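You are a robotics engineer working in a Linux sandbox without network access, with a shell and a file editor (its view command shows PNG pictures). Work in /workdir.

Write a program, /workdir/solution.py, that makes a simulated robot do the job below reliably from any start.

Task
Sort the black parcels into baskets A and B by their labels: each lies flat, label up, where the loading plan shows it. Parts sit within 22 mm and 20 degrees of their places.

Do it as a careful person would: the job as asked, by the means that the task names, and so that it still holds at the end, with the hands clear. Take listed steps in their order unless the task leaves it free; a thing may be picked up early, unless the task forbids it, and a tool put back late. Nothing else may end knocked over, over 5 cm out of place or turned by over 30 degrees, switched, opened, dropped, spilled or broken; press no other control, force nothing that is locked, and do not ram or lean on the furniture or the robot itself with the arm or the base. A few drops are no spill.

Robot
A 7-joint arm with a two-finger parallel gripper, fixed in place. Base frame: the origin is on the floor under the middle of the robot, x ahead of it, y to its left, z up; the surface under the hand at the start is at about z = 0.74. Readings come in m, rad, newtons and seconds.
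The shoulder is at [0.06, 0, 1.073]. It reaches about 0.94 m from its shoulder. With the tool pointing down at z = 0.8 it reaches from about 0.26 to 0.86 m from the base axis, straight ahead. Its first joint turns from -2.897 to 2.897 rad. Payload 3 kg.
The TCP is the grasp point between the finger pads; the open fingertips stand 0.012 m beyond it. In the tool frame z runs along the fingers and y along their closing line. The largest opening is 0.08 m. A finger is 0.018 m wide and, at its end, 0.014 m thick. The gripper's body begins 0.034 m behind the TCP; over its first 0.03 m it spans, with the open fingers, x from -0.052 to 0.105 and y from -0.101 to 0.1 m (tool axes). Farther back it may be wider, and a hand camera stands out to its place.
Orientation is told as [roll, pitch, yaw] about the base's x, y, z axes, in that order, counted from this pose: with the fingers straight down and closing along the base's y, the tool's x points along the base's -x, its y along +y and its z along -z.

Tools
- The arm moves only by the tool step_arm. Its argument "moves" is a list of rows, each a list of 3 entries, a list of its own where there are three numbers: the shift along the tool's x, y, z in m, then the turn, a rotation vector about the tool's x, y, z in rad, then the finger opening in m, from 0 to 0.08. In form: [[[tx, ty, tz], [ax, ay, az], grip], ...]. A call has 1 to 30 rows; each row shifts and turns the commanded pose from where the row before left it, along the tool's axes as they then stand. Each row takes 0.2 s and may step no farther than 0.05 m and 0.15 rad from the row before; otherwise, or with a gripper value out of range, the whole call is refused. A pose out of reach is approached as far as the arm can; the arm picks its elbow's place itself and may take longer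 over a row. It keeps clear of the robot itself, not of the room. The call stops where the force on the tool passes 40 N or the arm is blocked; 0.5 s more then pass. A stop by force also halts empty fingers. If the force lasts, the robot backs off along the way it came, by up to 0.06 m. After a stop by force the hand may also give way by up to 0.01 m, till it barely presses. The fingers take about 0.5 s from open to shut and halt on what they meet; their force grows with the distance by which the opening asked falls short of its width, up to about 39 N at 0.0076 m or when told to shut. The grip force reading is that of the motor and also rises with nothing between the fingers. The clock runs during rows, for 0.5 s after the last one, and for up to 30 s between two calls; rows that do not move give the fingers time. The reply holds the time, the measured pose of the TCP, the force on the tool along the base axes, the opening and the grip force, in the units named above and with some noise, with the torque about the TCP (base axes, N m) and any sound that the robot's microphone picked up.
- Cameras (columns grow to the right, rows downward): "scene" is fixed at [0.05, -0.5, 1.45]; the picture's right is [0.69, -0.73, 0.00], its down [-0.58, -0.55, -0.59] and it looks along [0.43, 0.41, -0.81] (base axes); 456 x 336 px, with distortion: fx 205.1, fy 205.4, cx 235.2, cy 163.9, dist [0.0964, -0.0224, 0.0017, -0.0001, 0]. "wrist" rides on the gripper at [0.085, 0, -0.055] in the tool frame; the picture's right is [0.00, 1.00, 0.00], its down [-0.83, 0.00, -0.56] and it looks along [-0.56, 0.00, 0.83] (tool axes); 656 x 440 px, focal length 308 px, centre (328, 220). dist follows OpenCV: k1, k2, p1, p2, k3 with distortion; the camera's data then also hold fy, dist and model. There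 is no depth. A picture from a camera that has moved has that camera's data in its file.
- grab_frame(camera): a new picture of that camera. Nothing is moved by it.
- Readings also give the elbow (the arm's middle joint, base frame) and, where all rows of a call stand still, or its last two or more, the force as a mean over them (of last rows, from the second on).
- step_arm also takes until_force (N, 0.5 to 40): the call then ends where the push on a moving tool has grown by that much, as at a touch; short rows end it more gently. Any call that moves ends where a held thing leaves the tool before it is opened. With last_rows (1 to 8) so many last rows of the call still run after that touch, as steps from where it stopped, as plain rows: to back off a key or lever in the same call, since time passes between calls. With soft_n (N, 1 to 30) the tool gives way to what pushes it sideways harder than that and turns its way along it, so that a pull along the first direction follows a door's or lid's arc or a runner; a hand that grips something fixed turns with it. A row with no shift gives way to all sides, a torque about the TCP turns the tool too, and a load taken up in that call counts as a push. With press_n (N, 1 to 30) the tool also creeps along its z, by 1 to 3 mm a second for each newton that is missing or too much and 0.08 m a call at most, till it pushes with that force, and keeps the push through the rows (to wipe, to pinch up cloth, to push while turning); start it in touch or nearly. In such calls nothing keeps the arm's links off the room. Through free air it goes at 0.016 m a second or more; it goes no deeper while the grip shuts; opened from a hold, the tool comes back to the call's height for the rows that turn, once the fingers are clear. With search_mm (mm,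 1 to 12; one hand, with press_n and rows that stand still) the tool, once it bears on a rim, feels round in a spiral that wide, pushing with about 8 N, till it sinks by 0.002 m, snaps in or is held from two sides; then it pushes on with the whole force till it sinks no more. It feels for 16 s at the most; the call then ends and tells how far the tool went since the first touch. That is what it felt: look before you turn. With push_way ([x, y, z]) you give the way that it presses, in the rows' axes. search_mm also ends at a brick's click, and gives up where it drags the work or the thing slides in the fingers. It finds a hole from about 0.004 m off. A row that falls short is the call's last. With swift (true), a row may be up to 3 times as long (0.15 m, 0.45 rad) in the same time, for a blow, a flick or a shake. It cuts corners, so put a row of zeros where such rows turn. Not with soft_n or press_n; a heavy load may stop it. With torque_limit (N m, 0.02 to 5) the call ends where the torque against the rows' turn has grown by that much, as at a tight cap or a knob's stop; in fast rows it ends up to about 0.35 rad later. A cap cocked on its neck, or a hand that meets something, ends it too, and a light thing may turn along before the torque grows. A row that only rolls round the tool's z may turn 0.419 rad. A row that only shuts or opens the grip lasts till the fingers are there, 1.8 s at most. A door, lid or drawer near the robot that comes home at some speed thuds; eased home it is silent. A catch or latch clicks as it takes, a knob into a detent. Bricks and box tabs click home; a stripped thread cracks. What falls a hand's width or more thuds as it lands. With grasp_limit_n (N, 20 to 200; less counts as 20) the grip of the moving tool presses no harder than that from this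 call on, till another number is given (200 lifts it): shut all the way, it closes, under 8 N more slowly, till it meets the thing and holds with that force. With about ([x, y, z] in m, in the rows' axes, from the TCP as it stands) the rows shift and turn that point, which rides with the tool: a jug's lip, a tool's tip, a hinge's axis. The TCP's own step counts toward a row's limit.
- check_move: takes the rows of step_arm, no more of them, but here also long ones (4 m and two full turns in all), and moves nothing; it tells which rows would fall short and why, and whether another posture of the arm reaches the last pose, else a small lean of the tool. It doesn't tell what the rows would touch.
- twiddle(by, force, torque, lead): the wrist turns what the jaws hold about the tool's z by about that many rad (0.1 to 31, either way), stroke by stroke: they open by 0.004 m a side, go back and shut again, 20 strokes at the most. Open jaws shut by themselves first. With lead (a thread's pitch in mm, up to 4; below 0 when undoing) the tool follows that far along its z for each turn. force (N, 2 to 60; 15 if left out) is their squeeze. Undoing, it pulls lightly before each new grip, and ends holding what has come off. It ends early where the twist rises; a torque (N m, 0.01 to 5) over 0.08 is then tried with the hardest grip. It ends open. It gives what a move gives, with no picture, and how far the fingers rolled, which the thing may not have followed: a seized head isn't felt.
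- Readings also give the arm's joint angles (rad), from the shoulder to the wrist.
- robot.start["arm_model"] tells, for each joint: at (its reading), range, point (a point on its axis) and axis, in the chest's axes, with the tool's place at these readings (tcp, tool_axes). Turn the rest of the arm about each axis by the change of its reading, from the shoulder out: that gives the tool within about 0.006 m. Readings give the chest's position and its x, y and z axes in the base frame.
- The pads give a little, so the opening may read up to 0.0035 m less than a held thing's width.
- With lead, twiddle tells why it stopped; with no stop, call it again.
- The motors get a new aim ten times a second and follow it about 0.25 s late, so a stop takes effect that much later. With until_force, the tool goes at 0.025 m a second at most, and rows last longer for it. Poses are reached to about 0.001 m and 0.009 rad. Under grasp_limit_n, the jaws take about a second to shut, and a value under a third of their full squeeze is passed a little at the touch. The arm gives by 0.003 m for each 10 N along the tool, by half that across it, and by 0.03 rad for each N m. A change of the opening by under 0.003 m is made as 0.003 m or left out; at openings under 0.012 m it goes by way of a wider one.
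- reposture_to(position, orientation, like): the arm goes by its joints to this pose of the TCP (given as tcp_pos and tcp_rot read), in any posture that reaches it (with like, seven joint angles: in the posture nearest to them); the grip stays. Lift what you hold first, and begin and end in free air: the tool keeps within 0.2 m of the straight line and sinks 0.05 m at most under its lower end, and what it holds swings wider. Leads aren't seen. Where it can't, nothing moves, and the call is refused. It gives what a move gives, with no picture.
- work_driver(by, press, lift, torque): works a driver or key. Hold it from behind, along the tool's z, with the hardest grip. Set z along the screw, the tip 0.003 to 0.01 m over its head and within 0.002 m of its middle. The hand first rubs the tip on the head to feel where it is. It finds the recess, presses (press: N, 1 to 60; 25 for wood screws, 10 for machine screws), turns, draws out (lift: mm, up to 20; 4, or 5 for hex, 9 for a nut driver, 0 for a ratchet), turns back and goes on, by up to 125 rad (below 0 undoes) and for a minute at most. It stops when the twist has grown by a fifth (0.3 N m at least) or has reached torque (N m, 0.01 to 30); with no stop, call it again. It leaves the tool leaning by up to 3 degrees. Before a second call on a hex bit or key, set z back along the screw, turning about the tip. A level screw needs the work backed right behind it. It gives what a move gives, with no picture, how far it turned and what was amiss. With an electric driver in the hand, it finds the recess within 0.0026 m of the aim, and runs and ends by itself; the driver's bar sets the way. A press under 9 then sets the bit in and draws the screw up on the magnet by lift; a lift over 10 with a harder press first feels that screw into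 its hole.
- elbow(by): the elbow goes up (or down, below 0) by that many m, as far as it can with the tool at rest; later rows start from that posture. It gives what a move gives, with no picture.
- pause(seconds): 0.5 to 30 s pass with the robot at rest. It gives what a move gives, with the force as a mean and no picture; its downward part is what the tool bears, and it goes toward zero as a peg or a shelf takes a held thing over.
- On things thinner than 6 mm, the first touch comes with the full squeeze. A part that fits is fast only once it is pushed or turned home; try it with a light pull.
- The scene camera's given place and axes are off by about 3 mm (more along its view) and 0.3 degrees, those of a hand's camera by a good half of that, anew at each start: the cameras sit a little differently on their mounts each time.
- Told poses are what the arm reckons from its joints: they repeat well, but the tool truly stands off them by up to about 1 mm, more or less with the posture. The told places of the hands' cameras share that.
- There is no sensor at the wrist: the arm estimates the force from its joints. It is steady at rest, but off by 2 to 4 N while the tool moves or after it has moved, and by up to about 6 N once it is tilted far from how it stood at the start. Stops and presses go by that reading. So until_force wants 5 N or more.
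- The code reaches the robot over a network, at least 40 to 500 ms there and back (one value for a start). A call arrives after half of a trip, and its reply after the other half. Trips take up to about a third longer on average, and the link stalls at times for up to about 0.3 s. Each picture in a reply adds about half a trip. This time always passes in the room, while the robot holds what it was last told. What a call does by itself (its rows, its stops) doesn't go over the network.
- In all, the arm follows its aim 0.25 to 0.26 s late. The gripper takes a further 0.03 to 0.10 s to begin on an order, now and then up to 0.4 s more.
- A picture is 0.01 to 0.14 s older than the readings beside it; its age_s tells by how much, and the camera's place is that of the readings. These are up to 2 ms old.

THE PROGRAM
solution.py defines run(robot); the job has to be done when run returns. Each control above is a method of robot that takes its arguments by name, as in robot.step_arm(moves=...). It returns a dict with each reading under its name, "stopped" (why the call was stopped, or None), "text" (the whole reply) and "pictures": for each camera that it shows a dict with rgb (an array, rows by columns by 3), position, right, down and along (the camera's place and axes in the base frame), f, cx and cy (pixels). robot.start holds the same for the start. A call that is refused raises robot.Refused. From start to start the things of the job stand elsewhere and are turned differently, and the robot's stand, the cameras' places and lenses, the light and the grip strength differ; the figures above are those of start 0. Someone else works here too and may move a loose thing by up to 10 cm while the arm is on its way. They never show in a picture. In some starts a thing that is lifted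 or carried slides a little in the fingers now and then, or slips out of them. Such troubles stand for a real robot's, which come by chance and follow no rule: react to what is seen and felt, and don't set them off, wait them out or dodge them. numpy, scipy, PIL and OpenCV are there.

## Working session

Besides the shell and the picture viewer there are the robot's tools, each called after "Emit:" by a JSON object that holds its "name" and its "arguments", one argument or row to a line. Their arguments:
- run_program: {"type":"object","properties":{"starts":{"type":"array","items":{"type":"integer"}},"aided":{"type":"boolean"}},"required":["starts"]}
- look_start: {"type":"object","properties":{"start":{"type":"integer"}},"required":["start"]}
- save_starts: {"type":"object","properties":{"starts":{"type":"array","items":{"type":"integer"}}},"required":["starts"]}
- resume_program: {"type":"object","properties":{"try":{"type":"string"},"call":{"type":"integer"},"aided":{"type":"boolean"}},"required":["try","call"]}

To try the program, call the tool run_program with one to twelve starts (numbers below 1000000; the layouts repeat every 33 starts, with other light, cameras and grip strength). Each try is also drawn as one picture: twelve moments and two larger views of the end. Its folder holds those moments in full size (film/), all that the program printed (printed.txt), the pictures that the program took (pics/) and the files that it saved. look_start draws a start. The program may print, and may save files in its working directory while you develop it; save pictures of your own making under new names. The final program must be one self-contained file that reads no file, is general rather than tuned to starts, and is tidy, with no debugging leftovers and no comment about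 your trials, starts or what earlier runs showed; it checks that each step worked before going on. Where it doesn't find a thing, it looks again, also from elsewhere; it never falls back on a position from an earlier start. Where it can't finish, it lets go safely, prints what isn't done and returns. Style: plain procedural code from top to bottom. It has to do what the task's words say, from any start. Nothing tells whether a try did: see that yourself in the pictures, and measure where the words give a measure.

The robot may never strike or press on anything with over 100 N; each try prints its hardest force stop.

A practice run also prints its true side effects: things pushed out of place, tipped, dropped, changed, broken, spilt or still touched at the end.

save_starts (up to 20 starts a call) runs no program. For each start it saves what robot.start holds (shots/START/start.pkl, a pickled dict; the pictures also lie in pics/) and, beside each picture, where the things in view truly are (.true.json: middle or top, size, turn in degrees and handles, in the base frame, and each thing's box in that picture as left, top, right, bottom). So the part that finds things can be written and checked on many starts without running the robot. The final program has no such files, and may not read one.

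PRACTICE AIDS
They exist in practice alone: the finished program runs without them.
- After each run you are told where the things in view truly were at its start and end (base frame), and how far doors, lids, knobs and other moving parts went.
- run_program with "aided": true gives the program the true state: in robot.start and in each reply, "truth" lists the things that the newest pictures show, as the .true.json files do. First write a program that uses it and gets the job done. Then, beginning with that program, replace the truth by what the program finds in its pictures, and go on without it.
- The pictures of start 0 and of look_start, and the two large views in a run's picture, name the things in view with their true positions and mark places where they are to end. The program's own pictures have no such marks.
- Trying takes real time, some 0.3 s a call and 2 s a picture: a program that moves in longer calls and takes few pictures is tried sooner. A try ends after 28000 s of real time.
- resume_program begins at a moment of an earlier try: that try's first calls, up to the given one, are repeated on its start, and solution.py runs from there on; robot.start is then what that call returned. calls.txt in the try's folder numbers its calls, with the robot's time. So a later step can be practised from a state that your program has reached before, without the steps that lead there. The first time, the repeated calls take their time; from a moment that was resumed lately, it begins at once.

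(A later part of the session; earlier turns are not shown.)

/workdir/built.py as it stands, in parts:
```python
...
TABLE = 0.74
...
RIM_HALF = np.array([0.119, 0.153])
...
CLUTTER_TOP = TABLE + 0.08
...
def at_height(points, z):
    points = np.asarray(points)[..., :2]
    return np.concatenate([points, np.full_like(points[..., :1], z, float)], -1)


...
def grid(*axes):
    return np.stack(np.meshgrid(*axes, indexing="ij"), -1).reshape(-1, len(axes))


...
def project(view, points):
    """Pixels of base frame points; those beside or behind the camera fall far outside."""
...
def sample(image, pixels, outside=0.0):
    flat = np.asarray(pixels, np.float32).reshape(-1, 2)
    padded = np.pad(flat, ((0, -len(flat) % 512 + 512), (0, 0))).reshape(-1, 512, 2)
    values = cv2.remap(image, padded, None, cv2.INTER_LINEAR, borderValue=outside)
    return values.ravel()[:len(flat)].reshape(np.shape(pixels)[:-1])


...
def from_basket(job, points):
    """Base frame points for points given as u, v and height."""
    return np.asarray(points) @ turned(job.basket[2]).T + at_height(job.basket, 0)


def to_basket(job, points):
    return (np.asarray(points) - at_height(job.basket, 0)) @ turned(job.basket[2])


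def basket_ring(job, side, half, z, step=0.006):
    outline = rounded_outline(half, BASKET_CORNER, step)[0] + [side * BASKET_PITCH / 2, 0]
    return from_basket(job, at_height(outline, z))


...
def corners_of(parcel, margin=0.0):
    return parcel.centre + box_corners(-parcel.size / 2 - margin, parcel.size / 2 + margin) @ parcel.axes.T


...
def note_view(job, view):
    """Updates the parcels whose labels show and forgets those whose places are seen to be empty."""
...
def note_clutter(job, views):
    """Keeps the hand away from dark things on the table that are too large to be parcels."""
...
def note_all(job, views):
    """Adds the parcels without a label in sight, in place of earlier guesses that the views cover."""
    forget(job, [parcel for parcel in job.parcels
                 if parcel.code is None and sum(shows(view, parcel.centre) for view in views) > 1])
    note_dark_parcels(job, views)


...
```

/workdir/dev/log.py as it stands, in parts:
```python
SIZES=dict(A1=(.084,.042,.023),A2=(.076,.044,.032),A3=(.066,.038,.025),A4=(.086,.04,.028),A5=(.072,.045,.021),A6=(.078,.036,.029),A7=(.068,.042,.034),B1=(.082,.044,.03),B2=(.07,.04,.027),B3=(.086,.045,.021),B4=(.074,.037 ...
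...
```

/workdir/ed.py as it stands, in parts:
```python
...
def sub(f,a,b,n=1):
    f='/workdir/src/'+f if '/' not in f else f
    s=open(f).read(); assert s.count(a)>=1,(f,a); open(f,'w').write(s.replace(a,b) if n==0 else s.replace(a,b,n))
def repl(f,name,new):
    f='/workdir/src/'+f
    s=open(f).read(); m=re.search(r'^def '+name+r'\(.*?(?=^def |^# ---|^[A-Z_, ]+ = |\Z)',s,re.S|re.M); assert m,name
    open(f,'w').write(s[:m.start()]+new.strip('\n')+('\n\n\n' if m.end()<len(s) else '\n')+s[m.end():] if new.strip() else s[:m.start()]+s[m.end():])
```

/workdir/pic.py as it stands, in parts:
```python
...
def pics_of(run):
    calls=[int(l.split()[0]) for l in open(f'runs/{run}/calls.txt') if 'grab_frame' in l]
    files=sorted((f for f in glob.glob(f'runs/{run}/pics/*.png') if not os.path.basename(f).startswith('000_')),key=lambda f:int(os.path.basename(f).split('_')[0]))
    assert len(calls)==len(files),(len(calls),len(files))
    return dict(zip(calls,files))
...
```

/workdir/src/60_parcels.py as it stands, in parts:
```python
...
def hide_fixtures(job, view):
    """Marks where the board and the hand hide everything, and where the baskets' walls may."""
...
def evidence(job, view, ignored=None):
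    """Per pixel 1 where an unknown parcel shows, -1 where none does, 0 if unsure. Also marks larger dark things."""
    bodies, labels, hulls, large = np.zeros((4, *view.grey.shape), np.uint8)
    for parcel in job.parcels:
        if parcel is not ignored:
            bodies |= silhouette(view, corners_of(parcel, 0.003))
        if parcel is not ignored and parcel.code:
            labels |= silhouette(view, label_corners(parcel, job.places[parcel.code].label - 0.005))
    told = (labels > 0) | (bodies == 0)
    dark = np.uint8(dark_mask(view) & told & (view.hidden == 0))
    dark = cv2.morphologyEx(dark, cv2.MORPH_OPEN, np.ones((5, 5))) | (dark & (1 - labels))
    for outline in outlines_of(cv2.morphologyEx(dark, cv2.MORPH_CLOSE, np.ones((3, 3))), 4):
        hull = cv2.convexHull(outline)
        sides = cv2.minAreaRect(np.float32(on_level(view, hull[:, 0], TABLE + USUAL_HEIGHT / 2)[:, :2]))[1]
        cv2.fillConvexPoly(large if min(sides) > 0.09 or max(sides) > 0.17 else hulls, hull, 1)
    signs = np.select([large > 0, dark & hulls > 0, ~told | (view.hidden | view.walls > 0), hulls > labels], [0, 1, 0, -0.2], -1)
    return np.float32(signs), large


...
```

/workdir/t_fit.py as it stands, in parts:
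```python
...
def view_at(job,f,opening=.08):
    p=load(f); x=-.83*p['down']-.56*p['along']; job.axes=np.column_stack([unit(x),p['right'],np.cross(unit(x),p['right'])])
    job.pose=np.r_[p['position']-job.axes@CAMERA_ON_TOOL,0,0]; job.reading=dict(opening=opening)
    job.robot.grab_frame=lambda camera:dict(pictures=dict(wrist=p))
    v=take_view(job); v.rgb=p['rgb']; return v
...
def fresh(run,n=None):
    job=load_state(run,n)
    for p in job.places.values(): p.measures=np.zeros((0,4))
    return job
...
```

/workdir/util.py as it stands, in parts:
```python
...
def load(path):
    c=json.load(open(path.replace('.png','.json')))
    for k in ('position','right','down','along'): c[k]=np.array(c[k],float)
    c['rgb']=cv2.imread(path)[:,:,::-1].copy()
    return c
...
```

```bash
cd /workdir && cat src/70_steps.py dev/log.py
```

```text
# ---------------------------------------------------------------- planning a step
# A grip is a pose, the width to grip, the opening to come with and the tilt to turn by.

def misplacement(job, parcel):
    """How far a parcel is from its place along u and v, and by how much it is turned."""
    place, (u, v, _) = job.places[parcel.code], to_basket(job, parcel.centre)
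    return u - place.u, v - place.v, wrap(heading(parcel.axes[:, 0]) - job.basket[2])


def lies_ready(job, parcel):
    return parcel.code is not None and label_up(parcel) and lies_on_ground(job, parcel)


def at_home(job, parcel):
    if not lies_ready(job, parcel):
        return False
    du, dv, turn = misplacement(job, parcel)
    return np.hypot(du, dv) < 0.017 and abs(turn) < 15


def open_places_beside(job, code):
    """The other places in a place's column that are not filled yet."""
    filled = [code, *(parcel.code for parcel in job.parcels if at_home(job, parcel)), *job.given_up]
    return [place for other, place in job.places.items()
            if other not in filled and abs(place.u - job.places[code].u) < 0.03]


def is_due(job, parcel):
    """A parcel for a middle row has to wait for those at the ends of its column."""
    return (parcel.code is None or abs(job.places[parcel.code].v) > END_ROW
            or all(abs(place.v) < END_ROW for place in open_places_beside(job, parcel.code)))


def column_yaw(job, code):
    """The hand's yaw over a place: it fits into the basket only with its camera towards the middle."""
    return job.basket[2] + 180 * (job.places[code].spot[0] < 0)


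def upright_grips(parcel):
    """Grips for moving a parcel without turning it over, the plainest first."""
    foot, top = parcel.centre[2] + half_height(parcel) * np.array([-1, 1])
    for tilt, shift, axis, side in product((0, 18, -18, 35, -30, 48), (0, -0.01, 0.01, -0.02, 0.02), (1, 2, 0), (1, -1)):
        yaw = heading(side * parcel.axes[:, axis]) - 90
        length = np.abs(direction(yaw) @ parcel.axes) @ parcel.size
        if abs(parcel.axes[2, axis]) < 0.7 and parcel.size[axis] < WIDEST - 0.008 and abs(shift) < length / 2 - 0.009:
            z = max(foot + FINGER_TIP + 0.004 + 0.003 * (tilt != 0), top - 0.016)
            yield Record(pose=make_pose(at_height(parcel.centre + shift * direction(yaw), z), yaw, tilt), turn=0,
                         width=np.abs(direction(yaw + 90) @ parcel.axes) @ parcel.size)


def turning_grips(parcel):
    """Grips for the next quarter turn: a lying parcel is stood on end, a standing one laid label up."""
    length, width, height = parcel.size
    if abs(parcel.axes[2, 0]) > 0.7:
        point = parcel.centre + (length / 2 - 0.016) * UP + (0.019 - height / 2) * parcel.axes[:, 2]
        for tilt in (-45, 60):
            yield Record(pose=make_pose(point, heading(tilt * parcel.axes[:, 2]), tilt), turn=-90 * np.sign(tilt), width=width)
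        return
    for tilt, side in product((45, -30), (1, -1)):
        point = parcel.centre + side * (length / 2 - 0.016) * parcel.axes[:, 0]
        point[2] += max(0.019 - half_height(parcel), 0)
        yield Record(pose=make_pose(point, heading(tilt * side * parcel.axes[:, 0]), tilt), turn=-90 * np.sign(tilt),
                     width=width if abs(parcel.axes[2, 2]) > 0.7 else height)


def onward_grips(job, parcel):
    """The grips that take a parcel to its next stage: into the basket if its label is up, else over."""
    if not lies_on_ground(job, parcel):
        return []
    if not label_up(parcel):
        return turning_grips(parcel)
    if parcel.code is None:
        return islice(upright_grips(parcel), 2)
    yaw = heading(parcel.axes[:, 0]) + column_yaw(job, parcel.code) - job.basket[2]
    return [grip for grip in islice(upright_grips(parcel), 8) if abs(wrap(grip.pose[3] - yaw)) < 1]


def way_in(pose):
    """Poses that the hand passes when it comes to a pose or leaves it, empty or loaded."""
    away = backed_off(pose, STAND_OFF)
    return [pose, backed_off(pose, STAND_OFF / 2), away, shifted(away, 0.06 * UP), shifted(pose, 0.06 * UP)]


def has_room(job, points, pose, opening, margin):
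    return all(in_reach(job, passed) and clearance(job, points, passed, opening) > margin for passed in way_in(pose))


def possible(job, points, parcel, grips, margin):
    """Those of the grips that leave this much room, each with the widest opening that does."""
    points, own = nearby(points, parcel.centre, 0.35), parcel_points(parcel)
    for grip in grips:
        for play in (0.018, 0.012, 0.007):
            opening = min(grip.width + play, WIDEST)
            if (has_room(job, points, grip.pose, opening, margin)
                    and gap_to(own, grip.pose[:3], tool_axes(grip.pose), hand_boxes(opening)) > 0.001):
                yield changed(grip, opening=opening)
                break


def worn_out(job, pose):
    """Whether two steps have begun in much the same pose already."""
    return sum(level_distance(step.poses[0][:3], pose[:3]) < 0.007 and np.abs(step.poses[0][3:] - pose[3:]).max() < 8
               for step in job.history) > 1


def can_go_on(job, points, parcel, margin):
    """Whether a parcel can be gripped for its next stage with ease."""
    return any(in_reach(job, backed_off(grip.pose, STAND_OFF), 0.02) and in_reach(job, grip.pose, 0.02)
               and not worn_out(job, grip.pose) for grip in possible(job, points, parcel, onward_grips(job, parcel), margin))


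def inside_table(job, point):
    """How far a point is within the stretch of table on which things were seen to stand."""
    return cv2.pointPolygonTest(job.table, np.float32(point[:2]), True)


def resting_pose(job, parcel, grip, spot, yaw, tilt):
    """The hand's pose that sets a parcel held in the grip pose down on the spot."""
    pose = make_pose(spot, yaw, tilt)
    load = carried(parcel, grip, pose)
    rest = at_height(spot, ground_at(job, spot) + half_height(load))
    return make_pose(pose[:3] + rest - load.centre, yaw, tilt)


def table_releases(job, points, parcel, grip, onward, avoided=()):
    """Poses for setting a parcel down in a roomy spot, if onward is set such that it can go on from there."""
    spots = from_basket(job, grid(np.arange(-0.6, 0.6, 0.025), np.arange(-0.125, 0.35, 0.025), [TABLE]))
    spots = np.array([spot for spot in spots if inside_table(job, spot) > 0.015 and not in_basket(job, spot)])
    room = KDTree(points[:, :2]).query(spots[:, :2])[0]
    for other in avoided:
        room *= level_distance(spots, other.centre) > NEIGHBOURHOOD + 0.02
    cost = (0.08 * level_distance(spots, parcel.centre) - np.minimum(room, 0.13)
            + 0.3 * np.maximum(np.abs(np.linalg.norm(spots[:, :2], axis=1) - 0.56) - 0.1, 0)
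            + 0.1 * (np.sign(to_basket(job, spots)[:, 0]) != np.sign(to_basket(job, parcel.centre)[0])))
    for index in [index for index in np.argsort(cost) if room[index] > 0.05][:120:2]:
        near = nearby(points, spots[index], 0.35)
        for turn in (0, 30, -30, 60, -60, 90, -90, 120, -120, 150, -150, 180):
            pose = resting_pose(job, parcel, grip.pose, spots[index], grip.pose[3] + turn, grip.pose[4] + grip.turn)
            load = carried(parcel, grip.pose, pose)
            if (in_reach(job, pose, 0.03) and has_room(job, near, pose, grip.width + 0.016, 0.009)
                    and parcel_clearance(near, load) > 0.022 and (not onward or can_go_on(job, near, load, 0.01))):
                yield pose
                break


def basket_release(job, points, parcel, grip):
    """The pose that sets a parcel down as near to its place as the hand fits, or None."""
    place, best, choice = job.places[parcel.code], 0.0, None
    yaw = grip.pose[3] + job.basket[2] - heading(parcel.axes[:, 0])
    points = nearby(points, from_basket(job, [place.u, 0, 0]), 0.2)
    for inward, v in product((0, 0.003, 0.007), np.sign(place.v) * np.arange(0.014, 0.033, 0.001)):
        spot = from_basket(job, [place.u - np.sign(place.spot[0]) * inward, v, 0])
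        pose = resting_pose(job, parcel, grip.pose, spot, yaw, 0)
        room = min(clearance(job, points, pose, grip.width + RELEASE_PLAY),
                   parcel_clearance(points, carried(parcel, grip.pose, pose)))
        score = min(room, 0.004) - 0.1 * inward + 0.03 * abs(v)
        if room > 0.0005 and score > best:
            best, choice = score, pose
    return choice


def plan_stow(job, points, parcel):
    if lies_ready(job, parcel):
        for grip in possible(job, points, parcel, onward_grips(job, parcel), 0.003):
            release = basket_release(job, points, parcel, grip)
            if release is not None and (np.abs(release - grip.pose) > [0.006, 0.006, 0.006, 8, 8]).any():
                yield Record(action=stow, parcel=parcel, grip=grip, poses=[grip.pose, release])


def plan_turn(job, points, parcel):
    if not label_up(parcel):
        grips = list(possible(job, points, parcel, onward_grips(job, parcel), 0.004))
        for onward, grip in product((True, False), grips):
            for release in islice(table_releases(job, points, parcel, grip, onward), 2):
                yield Record(action=carry, parcel=parcel, grip=grip, poses=[grip.pose, release])


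def plan_carry(job, points, parcel, avoided=()):
    onward = lies_on_ground(job, parcel)
    for grip in islice(possible(job, points, parcel, upright_grips(parcel), 0.004), 4):
        for release in islice(table_releases(job, points, parcel, grip, onward, avoided), 2):
            yield Record(action=carry, parcel=parcel, grip=grip, poses=[grip.pose, release])


def presses(parcel):
    """Poses and openings in which both fingertips, or just one, touch a parcel's top."""
    top = at_height(parcel.centre, parcel.centre[2] + half_height(parcel))
    longest = max((axis for axis in (parcel.axes * parcel.size).T), key=lambda axis: np.linalg.norm(axis[:2]))
    for finger, along, tilt, yaw in product((0, 1, -1), (0, 0.2, -0.2), (0, -17, 17, -32, 32, 45), range(0, 360, 15)):
        lean = np.radians(tilt)
        tip = FINGER_TIP * tool_axes(make_pose(top, yaw, tilt))[:, 2] - FINGER_HALF * abs(np.sin(lean)) * UP
        aside = finger * (WIDEST + FINGER_THICK) / 2 * direction(yaw + 90)
        yield make_pose(top + at_height(along * longest, 0) - tip - aside, yaw, tilt), WIDEST * abs(finger)


def plan_drag(job, points, parcel):
    """Drags a parcel by its top: at best to where it can go on, else to where it can be gripped, else nearer."""
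    def goes_on(moved):
        return can_go_on(job, points, moved, margin)

    def can_be_gripped(moved):
        return any(in_reach(job, grip.pose, 0.015) for grip in possible(job, points, moved, upright_grips(moved), margin))

    def is_nearer(moved):
        return level_distance(moved.centre, goal.centre) < level_distance(parcel.centre, goal.centre) - 0.025

    if not lies_on_ground(job, parcel):
        return
    points, margin = nearby(points, parcel.centre, 0.5), 0.005 if in_basket(job, parcel.centre) else 0.012
    touches = list(islice((press for press in presses(parcel) if clearance(job, points, *press) > 0.004
                           and in_reach(job, shifted(press[0], -0.008 * UP)) and not worn_out(job, press[0])), 60))
    ends = [changed(parcel, centre=parcel.centre + length * direction(job.basket[2] + yaw))
            for length, yaw in product((0.02, 0.035, 0.05, 0.07, 0.09, 0.12, 0.15, 0.19, 0.24), range(0, 360, 15))]
    gap = min(parcel_clearance(points, parcel), 0.006) - 0.002
    ends = [end for end in ends if touches and inside_table(job, end.centre) > 0 and parcel_clearance(points, end) > gap]
    goal = next(filter(goes_on, ends), parcel)
    for will_do, end in product((goes_on, can_be_gripped, is_nearer), ends):
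        shifts = np.linspace(end.centre - parcel.centre, 0, int(level_distance(end.centre, parcel.centre) / 0.02) + 3)
        if will_do(end) and all(parcel_clearance(points, changed(parcel, centre=parcel.centre + shift)) > gap for shift in shifts):
            for pose, opening in touches:
                if all(clearance(job, points, shifted(pose, shift), opening) > 0.004 for shift in shifts):
                    yield Record(action=drag, parcel=parcel, opening=opening, poses=[pose, shifted(pose, shifts[0])])
                    break


def push_aim(job, parcel):
    """How far out a parcel in its column is to be pushed, or None if it is not."""
    if not lies_ready(job, parcel) or not is_due(job, parcel):
        return None
    place, (du, dv, turn) = job.places[parcel.code], misplacement(job, parcel)
    short, aim = -np.sign(place.v) * dv, abs(place.v)
    if abs(du) > 0.015 or abs(turn) > 30 or short > aim + 0.005:
        return None
    if aim > END_ROW:
        return aim + 0.002 if short > 0.006 or (abs(turn) > 12 and short > -0.004) else None
    if open_places_beside(job, parcel.code):
        return aim + 0.008 if short > -0.004 else None
    return aim if short > 0.014 else None


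def plan_push(job, points, parcel):
    """Pushes with the back of a finger, in strokes that stay within the hand's play in the basket."""
    aim = push_aim(job, parcel)
    if aim is None:
        return
    u, v, _ = to_basket(job, parcel.centre)
    place = job.places[parcel.code]
    way, middle = np.sign(place.v), place.u - place.spot[0]
    u = middle + np.clip(u - middle, -HAND_PLAY[0], HAND_PLAY[0])
    ahead = parcel.size[1] / 2 + FINGER_THICK + FINGER_TAPER * (parcel.size[2] - 0.004)
    slack = 0.005 + FINGER_HALF * abs(np.sin(np.radians(misplacement(job, parcel)[2])))
    reached, poses, openings = way * v, [], []
    while (aim - reached > 0.002 or not poses) and len(openings) < 3:
        half = np.clip(min(reached - ahead - slack + HAND_PLAY[1], aim - ahead - HAND_PLAY[1]), 0, WIDEST / 2)
        half *= half > 0.007
        stroke = reached - ahead - slack - half, min(aim - ahead - half, HAND_PLAY[1])
        poses += [make_pose(from_basket(job, [u, way * along, BASKET_FLOOR + FINGER_TIP + 0.004]),
                            column_yaw(job, parcel.code)) for along in stroke]
        openings.append(2 * half)
        reached = stroke[1] + half + ahead
    goal = changed(parcel, centre=parcel.centre + (way * reached - v) * direction(job.basket[2] + 90))
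    if (parcel_clearance(points, goal) > -0.003
            and all(clearance(job, points, pose, openings[index // 2]) > 0.0005 for index, pose in enumerate(poses))):
        yield Record(action=push, parcel=parcel, openings=openings, poses=poses)


def first_step(job, planners, parcels):
    """The first step that the planners find for any of the parcels and that the arm can follow."""
    for planner, parcel in product(planners, parcels):
        steps = (step for step in planner(job, obstacles(job, parcel), parcel) if not worn_out(job, step.poses[0]))
        for step in islice(steps, 6):
            path = [way_in(pose)[index] for pose in step.poses[:2] for index in (3, 2, 0, 4)]
            if arm_can_follow(job, path):
                return step
    return None


def choose_step(job):
    """Tidies what is in the baskets, then takes what is due from the table, else makes room for it."""
    parcels = sorted((parcel for parcel in job.parcels if parcel.code not in job.given_up),
                     key=lambda parcel: -parcel.centre[2] - half_height(parcel))
    inside = [parcel for parcel in parcels if in_basket(job, parcel.centre)]
    astray = [parcel for parcel in inside if not at_home(job, parcel)]
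    due = [parcel for parcel in parcels if not in_basket(job, parcel.centre) and is_due(job, parcel)]
    tall = [parcel for parcel in due if parcel.centre[2] + half_height(parcel) > TABLE + 0.05]
    awkward = [parcel for parcel in due if not can_go_on(job, obstacles(job, parcel), parcel, 0.004)]
    in_the_way = [parcel for parcel in parcels if not is_due(job, parcel) and (in_basket(job, parcel.centre) or any(
        level_distance(parcel.centre, other.centre) < NEIGHBOURHOOD for other in awkward))]
    return (first_step(job, [plan_push], inside)
            or first_step(job, [plan_turn], tall)
            or first_step(job, [plan_stow], [parcel for parcel in astray if is_due(job, parcel)])
            or first_step(job, [plan_carry, plan_drag], astray)
            or first_step(job, [plan_stow, plan_turn], due)
            or first_step(job, [plan_carry, plan_drag], awkward)
            or first_step(job, [partial(plan_carry, avoided=awkward)], in_the_way))

SIZES=dict(A1=(.084,.042,.023),A2=(.076,.044,.032),A3=(.066,.038,.025),A4=(.086,.04,.028),A5=(.072,.045,.021),A6=(.078,.036,.029),A7=(.068,.042,.034),B1=(.082,.044,.03),B2=(.07,.04,.027),B3=(.086,.045,.021),B4=(.074,.037,.026),B5=(.066,.041,.031),B6=(.08,.043,.024))
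import time, pickle, traceback
np.set_printoptions(suppress=True, linewidth=200)
class Spy:
    def __init__(s,robot): s.r=robot; s.start=robot.start; s.Refused=robot.Refused; s.n=0; s.T={}
    def __getattr__(s,name):
        def call(**k):
            s.n+=1; out=getattr(s.r,name)(**k)
            if out.get('stopped'): print(f'   #{s.n} stopped:',out['stopped'],out.get('tcp_pos'),out.get('contact_force'))
            if name=='check_move' and 'row ' in str(out.get('would fall short','')): print(f'   #{s.n} short:',str(out['would fall short'])[:110])
            for t in out.get('truth') or []:
                if 'parcel' in t['name']: s.T[[c for c,v in SIZES.items() if sorted(v)==sorted(t['size'])][0]]=t
                else: s.T[t['name']]=t
            return out
        return call
def dev_start(job):
    job.robot=Spy(job.robot); job.t0=time.process_time(); job.states=[]
def dev_dump(job):
    P=[Record(**{k:v for k,v in vars(p).items() if k!='view'},view=None) for p in job.parcels]
    job.states.append(dict(n=job.robot.n,basket=job.basket,board=job.board,clutter=job.clutter,parcels=P,pose=job.pose,table=getattr(job,'table',None),places={c:changed(p,sightings=[]) for c,p in job.places.items()},camera_fix=job.camera_fix))
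    pickle.dump(job.states,open('states.pkl','wb'))
def dev_step(job,step):
    dev_dump(job)
    head=f"== #{job.robot.n} t={job.reading['t']:.0f} cpu={time.process_time()-job.t0:.0f} n={len(job.parcels)}"
    if step is None: print(head,'check'); return
    p=step.parcel; uv=lambda q:(to_basket(job,q[:3])*1e3).round()
    print(head,step.action.__name__,p.code,uv(p.centre),'yaw',round(wrap(heading(p.axes[:,0])-job.basket[2])),'up',p.axes[2].round(2),'size',(p.size*1e3).round(),'|',[(*uv(q).astype(int).tolist(),round(wrap(q[3]-job.basket[2])),round(q[4])) for q in step.poses])
def dev_end(job):
    dev_dump(job)
    print('END #',job.robot.n,'t',job.reading['t'],'cpu',round(time.process_time()-job.t0))
    for p in sorted(job.parcels,key=lambda p:p.code or ''):
        if p.code:
            e=misplacement(job,p); print(f'{p.code} {e[0]*1e3:.0f},{e[1]*1e3:.0f},{e[2]:.0f}',end=' | ')
    print()
```

```bash
cd /workdir && cat t_fit.py lib.py t_state.py pic.py lg.sh ed.py; ls runs
```

```text
# replays survey and inspect views through the dark parcel fit
from t_state import *
from pic import pics_of
import time, multiprocessing as mp, io, contextlib
def view_at(job,f,opening=.08):
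    p=load(f); x=-.83*p['down']-.56*p['along']; job.axes=np.column_stack([unit(x),p['right'],np.cross(unit(x),p['right'])])
    job.pose=np.r_[p['position']-job.axes@CAMERA_ON_TOOL,0,0]; job.reading=dict(opening=opening)
    job.robot.grab_frame=lambda camera:dict(pictures=dict(wrist=p))
    v=take_view(job); v.rgb=p['rgb']; return v
def overlay(job,views,parcel,size=250):
    out=[]
    for v in views:
        im=v.rgb.copy(); sg=evidence(job,v,parcel)[0]
        im=np.uint8(np.clip(im*1.3+np.dstack([(sg==1)*50,(sg==-.2)*50,(sg==0)*70]),0,255))
        px=project(v,corners_of(parcel))
        for a in range(8):
            for b in (1,2,4):
                if a&b==0: cv2.line(im,tuple(np.int32(px[a]*16)),tuple(np.int32(px[a|b]*16)),(255,255,0),1,cv2.LINE_AA,4)
        cv2.polylines(im,[np.int32(project(v,label_corners(parcel,.66*parcel.size[:2])))],True,(0,255,255),1)
        c=np.int32(np.clip(px.mean(0),0,[655,439])); im=np.pad(im,((90,90),(90,90),(0,0)))[c[1]:c[1]+180,c[0]:c[0]+180]
        out.append(cv2.resize(im,(size,size)))
    return np.hstack(out+[np.zeros_like(out[0])]*(4-len(out)))
def fresh(run,n=None):
    job=load_state(run,n)
    for p in job.places.values(): p.measures=np.zeros((0,4))
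    return job
def survey(run):
    cv2.setNumThreads(1); out=io.StringIO(); ims=[]
    with contextlib.redirect_stdout(out):
        S=pickle.load(open(f'runs/{run}/states.pkl','rb')); job=fresh(run,S[0]['n']); old=[p for p in job.parcels if not p.code]; nc=len(job.clutter)
        [setattr(p,'label',None) or p.size.__setitem__(2,.027) for p in job.places.values()]; job.parcels=[]; job.clutter=np.zeros((0,3)); F=[f for c,f in pics_of(run).items() if c<=S[0]['n']][-8:]; t=time.time()
        for part in (F,):
            V=[view_at(job,f) for f in part]
            for v in V: note_view(job,v)
            n=len(job.parcels); note_all(job,V); note_clutter(job,V)
            ims+=[overlay(job,V[:4] if to_basket(job,p.centre)[0]<0 else V[4:],p) for p in job.parcels[n:]]
        print(run,len(job.parcels),'clutter',nc,len(job.clutter),np.round([to_basket(job,job.clutter).min(0)[:2],to_basket(job,job.clutter).max(0)[:2]],2).tolist(),'H',[round((p.size[2]-SIZES[c][2])*1e3) for c,p in job.places.items()],round(time.time()-t),'old',[((to_basket(job,p.centre)*1e3).round().tolist(),round(wrap(heading(p.axes[:,0])-job.basket[2],180))) for p in old],'new yaw',[round(wrap(heading(p.axes[:,0])-job.basket[2],180)) for p in job.parcels if not p.code])
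    return out.getvalue(),ims
if __name__=='__main__':
    with mp.Pool(2) as p: R=p.map(survey,sys.argv[1:],1)
    print(''.join(r[0] for r in R)); ims=sum((r[1] for r in R),[]); ims+=[np.zeros_like(ims[0])]*(len(ims)%2)
    cv2.imwrite('v/a.png',cv2.resize(np.vstack([np.hstack(ims[k:k+2]) for k in range(0,len(ims),2)]),None,fx=.75,fy=.75,interpolation=cv2.INTER_AREA)[...,::-1])
import glob,os,pickle,json,sys
_src=''.join(open(f).read() for f in sorted(glob.glob('/workdir/src/*.py')))
open('/workdir/built.py','w').write(_src)
from built import *
import built
from util import load
SIZES=dict(A1=(.084,.042,.023),A2=(.076,.044,.032),A3=(.066,.038,.025),A4=(.086,.04,.028),A5=(.072,.045,.021),A6=(.078,.036,.029),A7=(.068,.042,.034),B1=(.082,.044,.03),B2=(.07,.04,.027),B3=(.086,.045,.021),B4=(.074,.037,.026),B5=(.066,.041,.031),B6=(.08,.043,.024))
CODES=list(SIZES)
def truth_of(entries):
    T={}
    for e in entries:
        for t in e.get('truth') or []:
            if 'parcel' in t['name']:
                T[[k for k,v in SIZES.items() if sorted(v)==sorted(t['size'])][0]]=t
            else: T[t['name']]=t
    return T
from lib import *
import sys, types
sys.modules['solution']=built
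np.set_printoptions(suppress=True, linewidth=200, precision=4)
class FakeRobot:
    class Refused(Exception): pass
    def check_move(s,moves): return {}
def load_state(run,n=None):
    S=pickle.load(open(f'/workdir/runs/{run}/states.pkl','rb'))
    s=S[-1] if n is None else [x for x in S if x['n']==n][0]
    job=Record(**s); job.robot=FakeRobot(); job.shoulder=np.array([.06,0,1.073]); job.opening=.08; job.held=None; job.reading=dict(opening=.08)
    job.axes=tool_axes(job.pose); job.doubts=[]; job.given_up=[]; job.history=[]
    return job
import glob,sys,os
def pics_of(run):
    calls=[int(l.split()[0]) for l in open(f'runs/{run}/calls.txt') if 'grab_frame' in l]
    files=sorted((f for f in glob.glob(f'runs/{run}/pics/*.png') if not os.path.basename(f).startswith('000_')),key=lambda f:int(os.path.basename(f).split('_')[0]))
    assert len(calls)==len(files),(len(calls),len(files))
    return dict(zip(calls,files))
if __name__=='__main__':
    from sheet import sheet
    P=pics_of(sys.argv[1]); a,b=int(sys.argv[2]),int(sys.argv[3])
    sel=[(c,f) for c,f in P.items() if a<=c<=b]; print([(c,os.path.basename(f)) for c,f in sel])
    cols=int(sys.argv[4]) if len(sys.argv)>4 else 3
    sheet([f for c,f in sel],'v/a.png',cols,1500//cols if cols>2 else 656)
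#!/bin/bash
# compact log
grep -v "the force on the tool changed by as much" runs/$1/printed.txt | grep -v "^in hand: no" | grep -v "^hover rim" | grep -v "^refit" | sed -E 's/ cpu=[0-9]+//; s/up \[-?0\. +-?0\. +1\.\] //; s/size \[[^]]*\] //' | awk '/ push /{print substr($0,1,60); next} {print substr($0,1,'${2:-170}')}'
import re
def sub(f,a,b,n=1):
    f='/workdir/src/'+f if '/' not in f else f
    s=open(f).read(); assert s.count(a)>=1,(f,a); open(f,'w').write(s.replace(a,b) if n==0 else s.replace(a,b,n))
def repl(f,name,new):
    f='/workdir/src/'+f
    s=open(f).read(); m=re.search(r'^def '+name+r'\(.*?(?=^def |^# ---|^[A-Z_, ]+ = |\Z)',s,re.S|re.M); assert m,name
    open(f,'w').write(s[:m.start()]+new.strip('\n')+('\n\n\n' if m.end()<len(s) else '\n')+s[m.end():] if new.strip() else s[:m.start()]+s[m.end():])
001_start0
003_start2
004_start2
005_start2
006_start2
007_start2
008_start0
008_start3
008_start6
008_start9
009_start10
009_start15
009_start18
009_start6
010_start10
011_start10
011_start2
011_start3
011_start6
012_start0
012_start1
012_start10
012_start4
012_start5
012_start7
013_start2
014_start4
```

```bash
cd /workdir && cat > t_clut.py <<'E'
from t_fit import *
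def one(run):
    cv2.setNumThreads(1)
    with contextlib.redirect_stdout(io.StringIO()):
        S=pickle.load(open(f'runs/{run}/states.pkl','rb')); job=fresh(run,S[0]['n']); oc=job.clutter; oH=[round((p.size[2]-SIZES[c][2])*1e3) for c,p in job.places.items()]
        [setattr(p,'label',None) or p.size.__setitem__(2,.027) for p in job.places.values()]; job.parcels=[]; job.clutter=np.zeros((0,3)); F=[f for c,f in pics_of(run).items() if c<=S[0]['n']][-8:]
        V=[view_at(job,f) for f in F]
        for v in V: note_view(job,v)
        note_all(job,V); note_clutter(job,V)
    im=np.full((360,750,3),255,np.uint8); P=lambda q:np.int32(np.rint((to_basket(job,q)[...,:2]*[1,-1]+[.75,.48])*500))
    for q in P(job.clutter): cv2.circle(im,tuple(q),3,(0,0,255),-1)
    for q in P(oc): cv2.circle(im,tuple(q),1,(255,0,0),-1)
    for p in job.parcels: cv2.polylines(im,[cv2.convexHull(P(corners_of(p)))],True,(0,0,0),1)
    for s in (-1,1): cv2.polylines(im,[cv2.convexHull(P(basket_ring(job,s,RIM_HALF,TABLE)))],True,(0,160,0),1)
    cv2.polylines(im,[cv2.convexHull(P(job.board))],True,(0,100,160),1); cv2.putText(im,run,(300,350),0,.5,(0,0,0))
    return im,run,list(job.places),oH,[round((p.size[2]-SIZES[c][2])*1e3) for c,p in job.places.items()],[len(p.measures) for p in job.places.values()]
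if __name__=='__main__':
    with mp.Pool(2) as p: R=p.map(one,sys.argv[1:],1)
    for r in R: print(*r[1:],sep='\n   ')
    ims=[r[0] for r in R]; cv2.imwrite('v/a.png',np.vstack([np.hstack(ims[k:k+2]) for k in range(0,len(ims),2)]))
E
OMP_NUM_THREADS=1 python3 t_clut.py 012_start0 012_start1 012_start4 012_start5 012_start7 012_start10
```

```text
012_start0
   ['A1', 'A4', 'A2', 'A5', 'A6', 'A7', 'A3', 'B3', 'B1', 'B6', 'B2', 'B4', 'B5']
   [0, -1, -2, 0, 0, -3, 1, 1, -1, -1, 1, 1, -2]
   [0, -1, -3, 6, 1, -3, 2, 6, -3, 3, 0, 1, -2]
   [2, 5, 1, 0, 2, 1, 0, 0, 0, 0, 1, 0, 3]
012_start1
   ['A1', 'A4', 'A2', 'A5', 'A6', 'A7', 'A3', 'B3', 'B1', 'B6', 'B2', 'B4', 'B5']
   [1, -1, -2, 1, 1, -1, 1, 1, 0, 1, 0, 1, -1]
   [0, -2, -5, 6, -2, -4, 2, 0, -3, -1, 0, 1, -2]
   [1, 1, 0, 0, 0, 2, 0, 1, 0, 1, 0, 0, 5]
012_start4
   ['A1', 'A4', 'A2', 'A5', 'A7', 'A6', 'A3', 'B3', 'B1', 'B6', 'B2', 'B4', 'B5']
   [0, -1, -1, 0, -1, 1, 0, 1, -1, 1, 1, 1, -1]
   [1, -2, -5, 6, -2, 1, 2, 0, -3, 0, 0, 1, -1]
   [2, 3, 0, 0, 3, 2, 0, 1, 0, 1, 0, 0, 5]
012_start5
   ['A1', 'A4', 'A2', 'A5', 'A7', 'A6', 'A3', 'B3', 'B1', 'B6', 'B2', 'B4', 'B5']
   [1, -1, -2, 0, -3, -1, 1, 0, -2, -1, 0, 0, -2]
   [0, 1, -2, 6, -1, 1, 2, 1, -1, 3, -1, 1, -1]
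   [1, 2, 1, 0, 3, 2, 0, 5, 1, 0, 1, 0, 5]
012_start7
   ['A1', 'A4', 'A2', 'A5', 'A7', 'A6', 'A3', 'B3', 'B1', 'B6', 'B2', 'B4', 'B5']
   [1, 0, -2, 1, -1, 3, 1, 1, -1, 0, 1, -8, -1]
   [-1, 1, -5, 6, -4, 3, 2, 6, -3, 3, 0, 1, -1]
   [4, 2, 0, 0, 2, 1, 0, 0, 0, 0, 0, 0, 2]
012_start10
   ['A1', 'A4', 'A2', 'A5', 'A6', 'A7', 'A3', 'B3', 'B1', 'B6', 'B2', 'B4', 'B5']
   [0, -2, -2, 0, 0, -2, 0, 0, -1, 0, 1, 1, -2]
   [1, -2, -2, 2, 0, -1, 2, 2, -2, 2, 0, 1, -2]
   [5, 2, 1, 1, 1, 2, 0, 1, 2, 1, 1, 0, 5]
```

View /workdir/v/a.png

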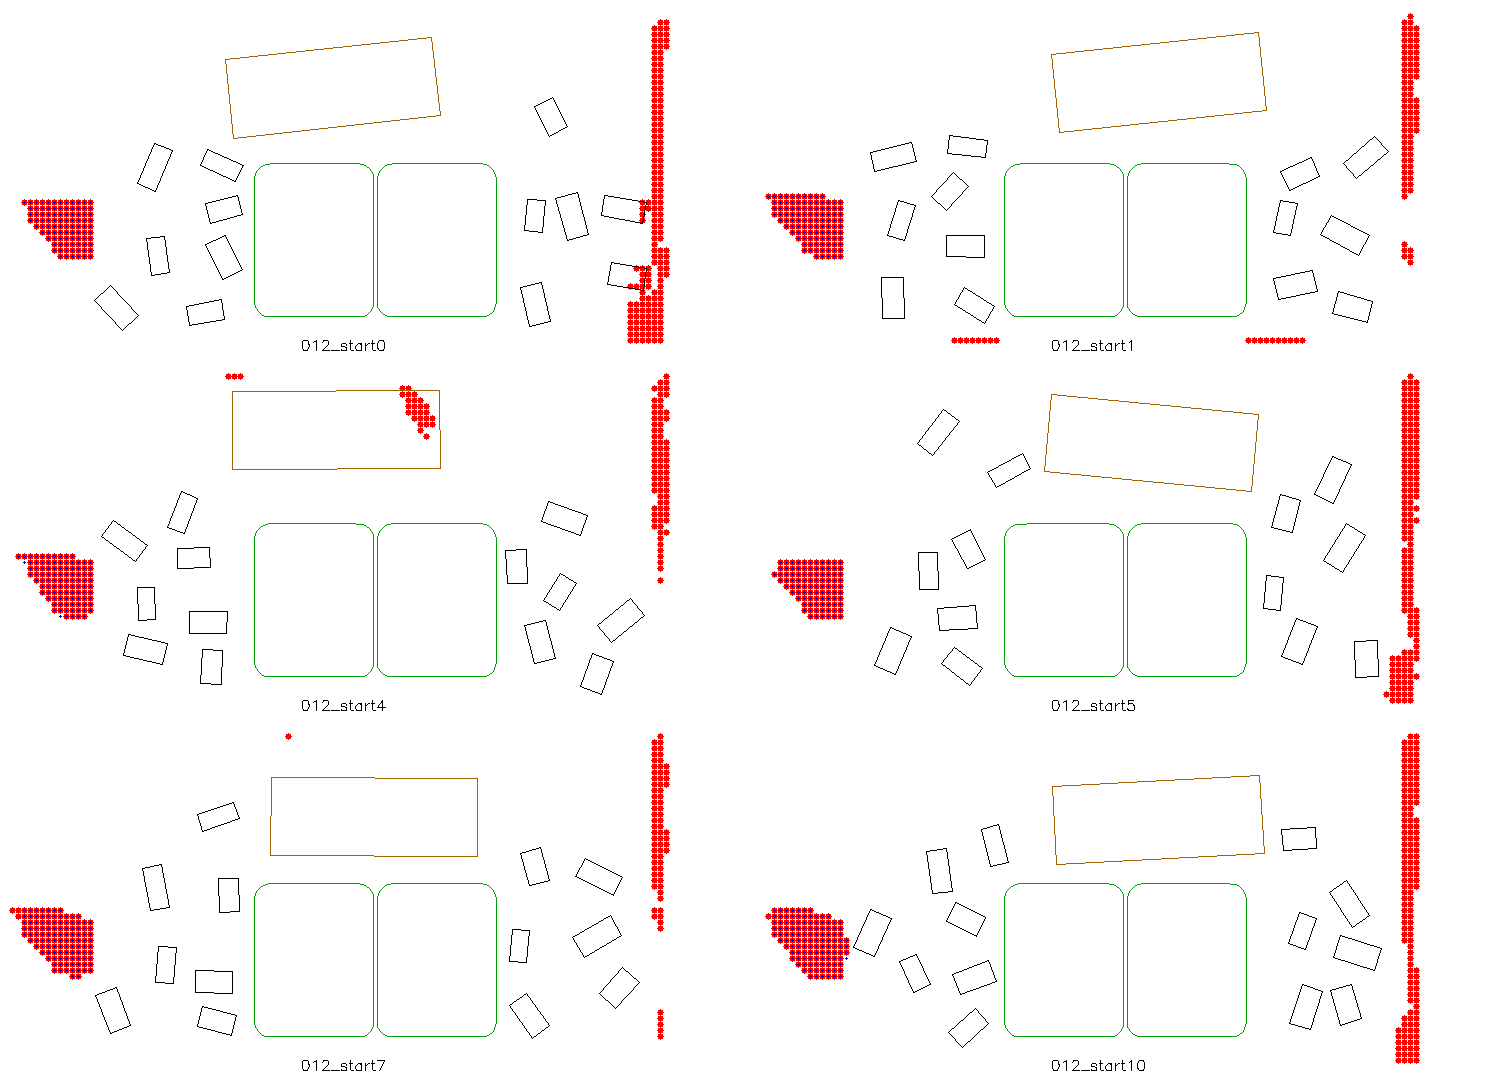

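```bash
cd /workdir && grep -n "clutter" -B14 -A10 src_bak1/60_parcels.py | sed -n 1,120p; cat > t_c2.py <<'E'
from t_fit import *
run=sys.argv[1]
S=pickle.load(open(f'runs/{run}/states.pkl','rb')); job=fresh(run,S[0]['n']); F=[f for c,f in pics_of(run).items() if c<=S[0]['n']][-8:]
V=[view_at(job,f) for f in F]; out=[]
for v in V:
    hide_fixtures(job,v); sg,large=evidence(job,v)
    out.append(cv2.resize(np.uint8(np.clip(v.rgb*1.0+np.dstack([(sg==1)*90,large*60,(sg==0)*40]),0,255)),(500,335)))
out.append(out[0]*0)
cv2.imwrite('v/a.png',np.vstack([np.hstack(out[k:k+3]) for k in (0,3,6)])[...,::-1])
E
OMP_NUM_THREADS=1 python3 t_c2.py 012_start0
```

```text
188-def refit_dark_parcel(job, view, parcel):
189-    """Corrects the place and yaw of a parcel by its outline in a view. Tells whether that was found."""
190-    patches = [patch for patch in dark_patches(job, view, parcel) if level_distance(patch.middle, parcel.centre) < 0.03]
191-    if not patches:
192-        return False
193-    order = np.argsort(np.abs(parcel.axes[2]))
194-    yaw = heading(parcel.axes[:, order[0]])
195-    box, misfit = fit_box(job, patches[:1], parcel.centre, yaw, parcel.size[order])
196-    print('refit',((box[:2]-parcel.centre[:2])*1e3).round(1),round(box[2]-yaw,1),((box[3:]-parcel.size[order])*1e3).round(1),round(misfit,4))  # DEV
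197-    if misfit < 0.003:
198-        parcel.centre, parcel.axes = at_height(box, parcel.centre[2]), turned(box[2] - yaw) @ parcel.axes
199-    return misfit < 0.003
200-
201-
202:def note_clutter(job, views):
203-    """Keeps the hand away from dark things on the table that are too large to be parcels."""
204-    cells = from_basket(job, grid(np.arange(-0.75, 0.75, 0.012), np.arange(-0.2, 0.45, 0.012), [TABLE + 0.02]))
205-    dark, light = np.zeros((2, len(cells)), bool)
206-    for view in views:
207-        large, unsure = np.zeros_like(view.hidden), np.uint8(dark_mask(view))
208-        for patch in dark_patches(job, view):
209-            hull = cv2.convexHull(patch.outline)
210-            cv2.fillConvexPoly(unsure, hull, 1)
211-            if patch.breadth > 0.09:
212-                cv2.fillConvexPoly(large, hull, 1)
213-        dark |= sample(large, project(view, cells)) > 0
214-        light |= sample(cv2.dilate(unsure, np.ones((5, 5))) | view.hidden, project(view, cells), 1) == 0
215-    feet = cells[dark & ~light]
216:    job.clutter = np.vstack([job.clutter, *(at_height(feet, z) for z in np.linspace(TABLE, CLUTTER_TOP, 7))])
217-
```

View /workdir/v/a.png

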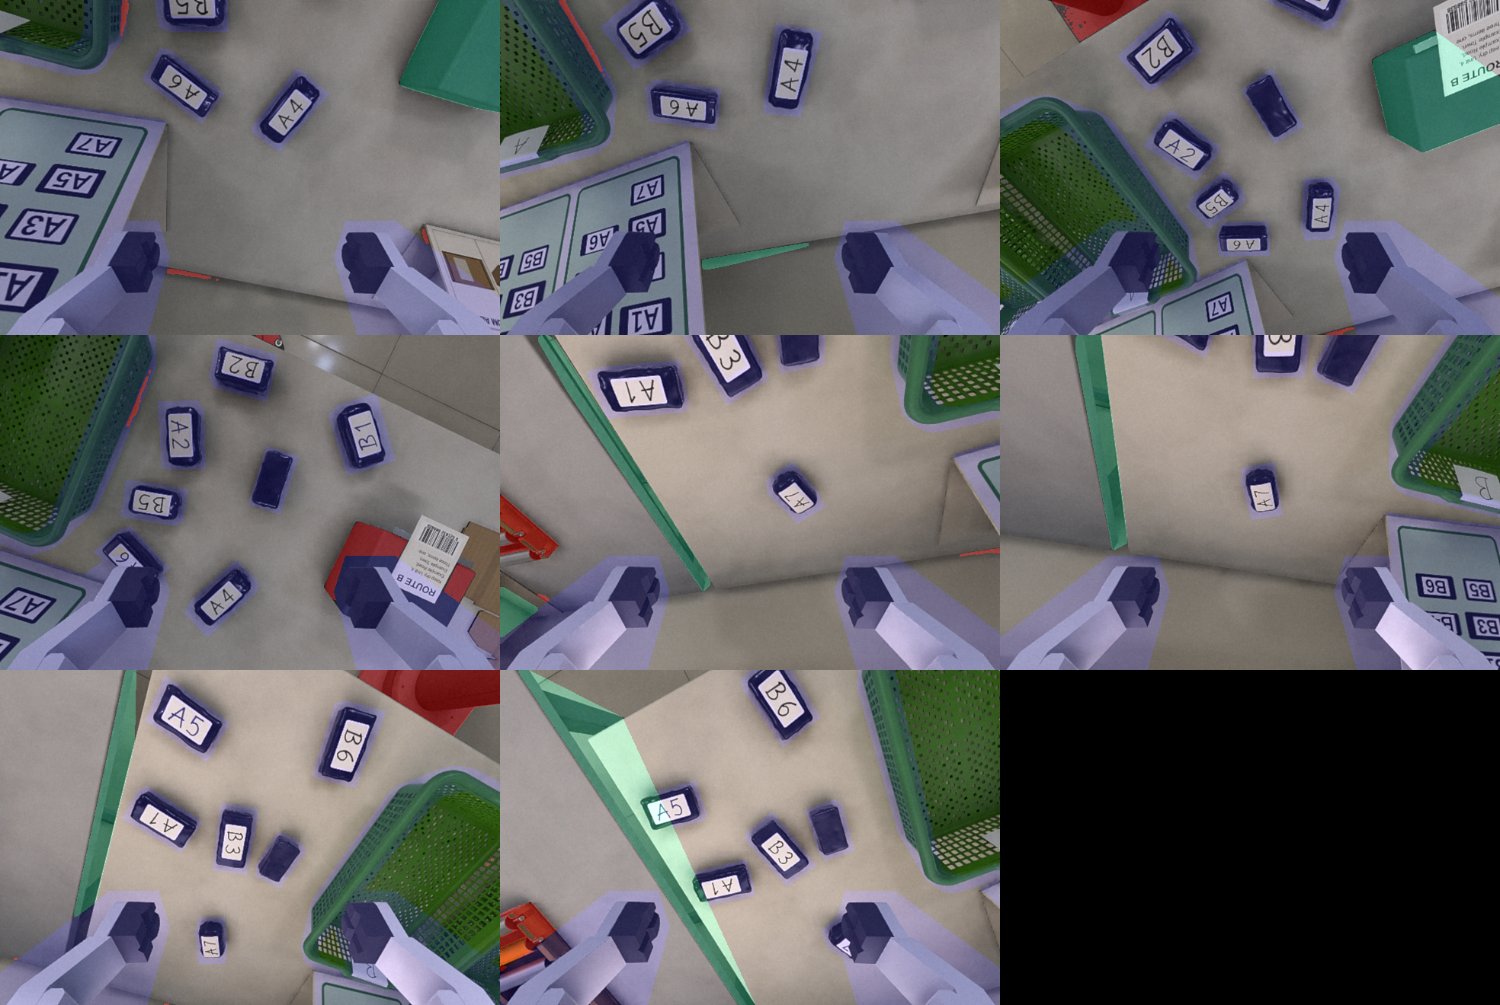

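```bash
cd /workdir && ls shots; cat t_lay.py | head -30; cat > t_x.py <<'E'
from t_state import *
for d in sorted(glob.glob('runs/*/states.pkl')):
    S=pickle.load(open(d,'rb')); s=S[0]; job=Record(**s)
    print(d[5:16],[((to_basket(job,p.centre)[:2]*1e3).round().tolist()) for p in job.parcels if not p.code], 'max u',round(max(to_basket(job,corners_of(p))[:,0].max() for p in job.parcels),3),'min u',round(min(to_basket(job,corners_of(p))[:,0].min() for p in job.parcels),3),'v',round(min(to_basket(job,corners_of(p))[:,1].min() for p in job.parcels),3),round(max(to_basket(job,corners_of(p))[:,1].max() for p in job.parcels),3))
E
python3 t_x.py
```

```text
0
1
10
11
12
13
14
15
16
17
18
19
2
3
4
5
6
7
8
9
from t_state import *
L={}
for s in sorted(int(x) for x in os.listdir('shots')):
    E=[dict(truth=json.load(open(f))) for f in glob.glob(f'shots/{s}/pics/*.true.json')]
    E=[dict(truth=e['truth'] if isinstance(e['truth'],list) else e['truth'].get('things')) for e in E]
    T=truth_of(E); L[s]=T
    b=T.get('double basket')
    if b is None: print(s,'no basket',list(T)); continue
    if s==0: print(b,T.get('A1'),T.get('loading plan'))
    job=Record(basket=np.r_[b['middle'][:2],b['turn']]) if 'turn' in b else None
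    if job is None: break
010_start10 [[-422.0, -24.0], [353.0, 61.0]] max u 0.512 min u -0.543 v -0.174 0.272
011_start10 [[-422.0, -24.0], [353.0, 61.0]] max u 0.512 min u -0.543 v -0.175 0.273
011_start2/ [[-461.0, 21.0], [295.0, -20.0]] max u 0.481 min u -0.535 v -0.175 0.347
011_start3/ [[-431.0, 25.0], [322.0, 1.0]] max u 0.494 min u -0.55 v -0.173 0.293
011_start6/ [[-469.0, -29.0], [343.0, 21.0]] max u 0.534 min u -0.531 v -0.197 0.286
012_start0/ [[-436.0, -31.0], [318.0, 50.0]] max u 0.543 min u -0.562 v -0.18 0.286
012_start1/ [[-450.0, 40.0], [350.0, 131.0], [320.0, 46.0]] max u 0.525 min u -0.511 v -0.165 0.208
012_start10 [[-422.0, -24.0], [353.0, 61.0]] max u 0.512 min u -0.544 v -0.175 0.272
012_start4/ [[-459.0, -1.0], [-459.0, -1.0]] max u 0.538 min u -0.548 v -0.188 0.217
012_start5/ [[-395.0, 60.0], [295.0, 16.0]] max u 0.506 min u -0.502 v -0.169 0.382
012_start7/ [[-420.0, -8.0], [287.0, 29.0]] max u 0.528 min u -0.56 v -0.155 0.317
```

```bash
cd /workdir && python3 - <<'E'
from ed import *
sub('60_parcels.py','''        cv2.fillConvexPoly(large if min(sides) > 0.09 or max(sides) > 0.17 else hulls, hull, 1)
    signs = np.select([large > 0, dark & hulls > 0, ~told | (view.hidden | view.walls > 0), hulls > labels], [0, 1, 0, -0.2], -1)
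''','''        if min(sides) < 0.09 and max(sides) < 0.17:
            cv2.fillConvexPoly(hulls, hull, 1)
        else:
            cv2.fillPoly(large, [hull if cv2.contourArea(outline) > 0.5 * cv2.contourArea(hull) else outline], 1)
    unsure = ~told | (view.hidden | view.walls > 0)
    signs = np.select([large > 0, dark & hulls > 0, unsure, hulls > labels], [0, 1, 0, -0.2], -1)
''')
repl('60_parcels.py','note_clutter','''
def note_clutter(job, views):
    """Keeps the hand away from dark things on the table that are too large to be parcels and too broad for gaps."""
    spans = np.arange(-0.75, 0.75, 0.012), np.arange(-0.2, 0.45, 0.012)
    cells = from_basket(job, grid(*spans, [TABLE + 0.02]))
    dark, light = np.zeros((2, len(cells)), bool)
    for view in views:
        signs, large = evidence(job, view)
        dark |= sample(large, project(view, cells)) > 0
        light |= sample(np.uint8(cv2.dilate(signs, np.ones((5, 5))) == -1), project(view, cells)) > 0
    broad = cv2.morphologyEx(np.uint8(dark & ~light).reshape(len(spans[0]), -1), cv2.MORPH_OPEN, np.ones((5, 5)),
                             borderValue=0)
    job.clutter = np.vstack([at_height(cells[broad.ravel() > 0], z) for z in np.linspace(TABLE, CLUTTER_TOP, 7)])
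''')
E
OMP_NUM_THREADS=1 python3 t_clut.py 012_start0 012_start1 012_start4 012_start5 012_start7 012_start10 011_start2 011_start3 011_start6 010_start10 >/dev/null
```

```text
(no output)
```

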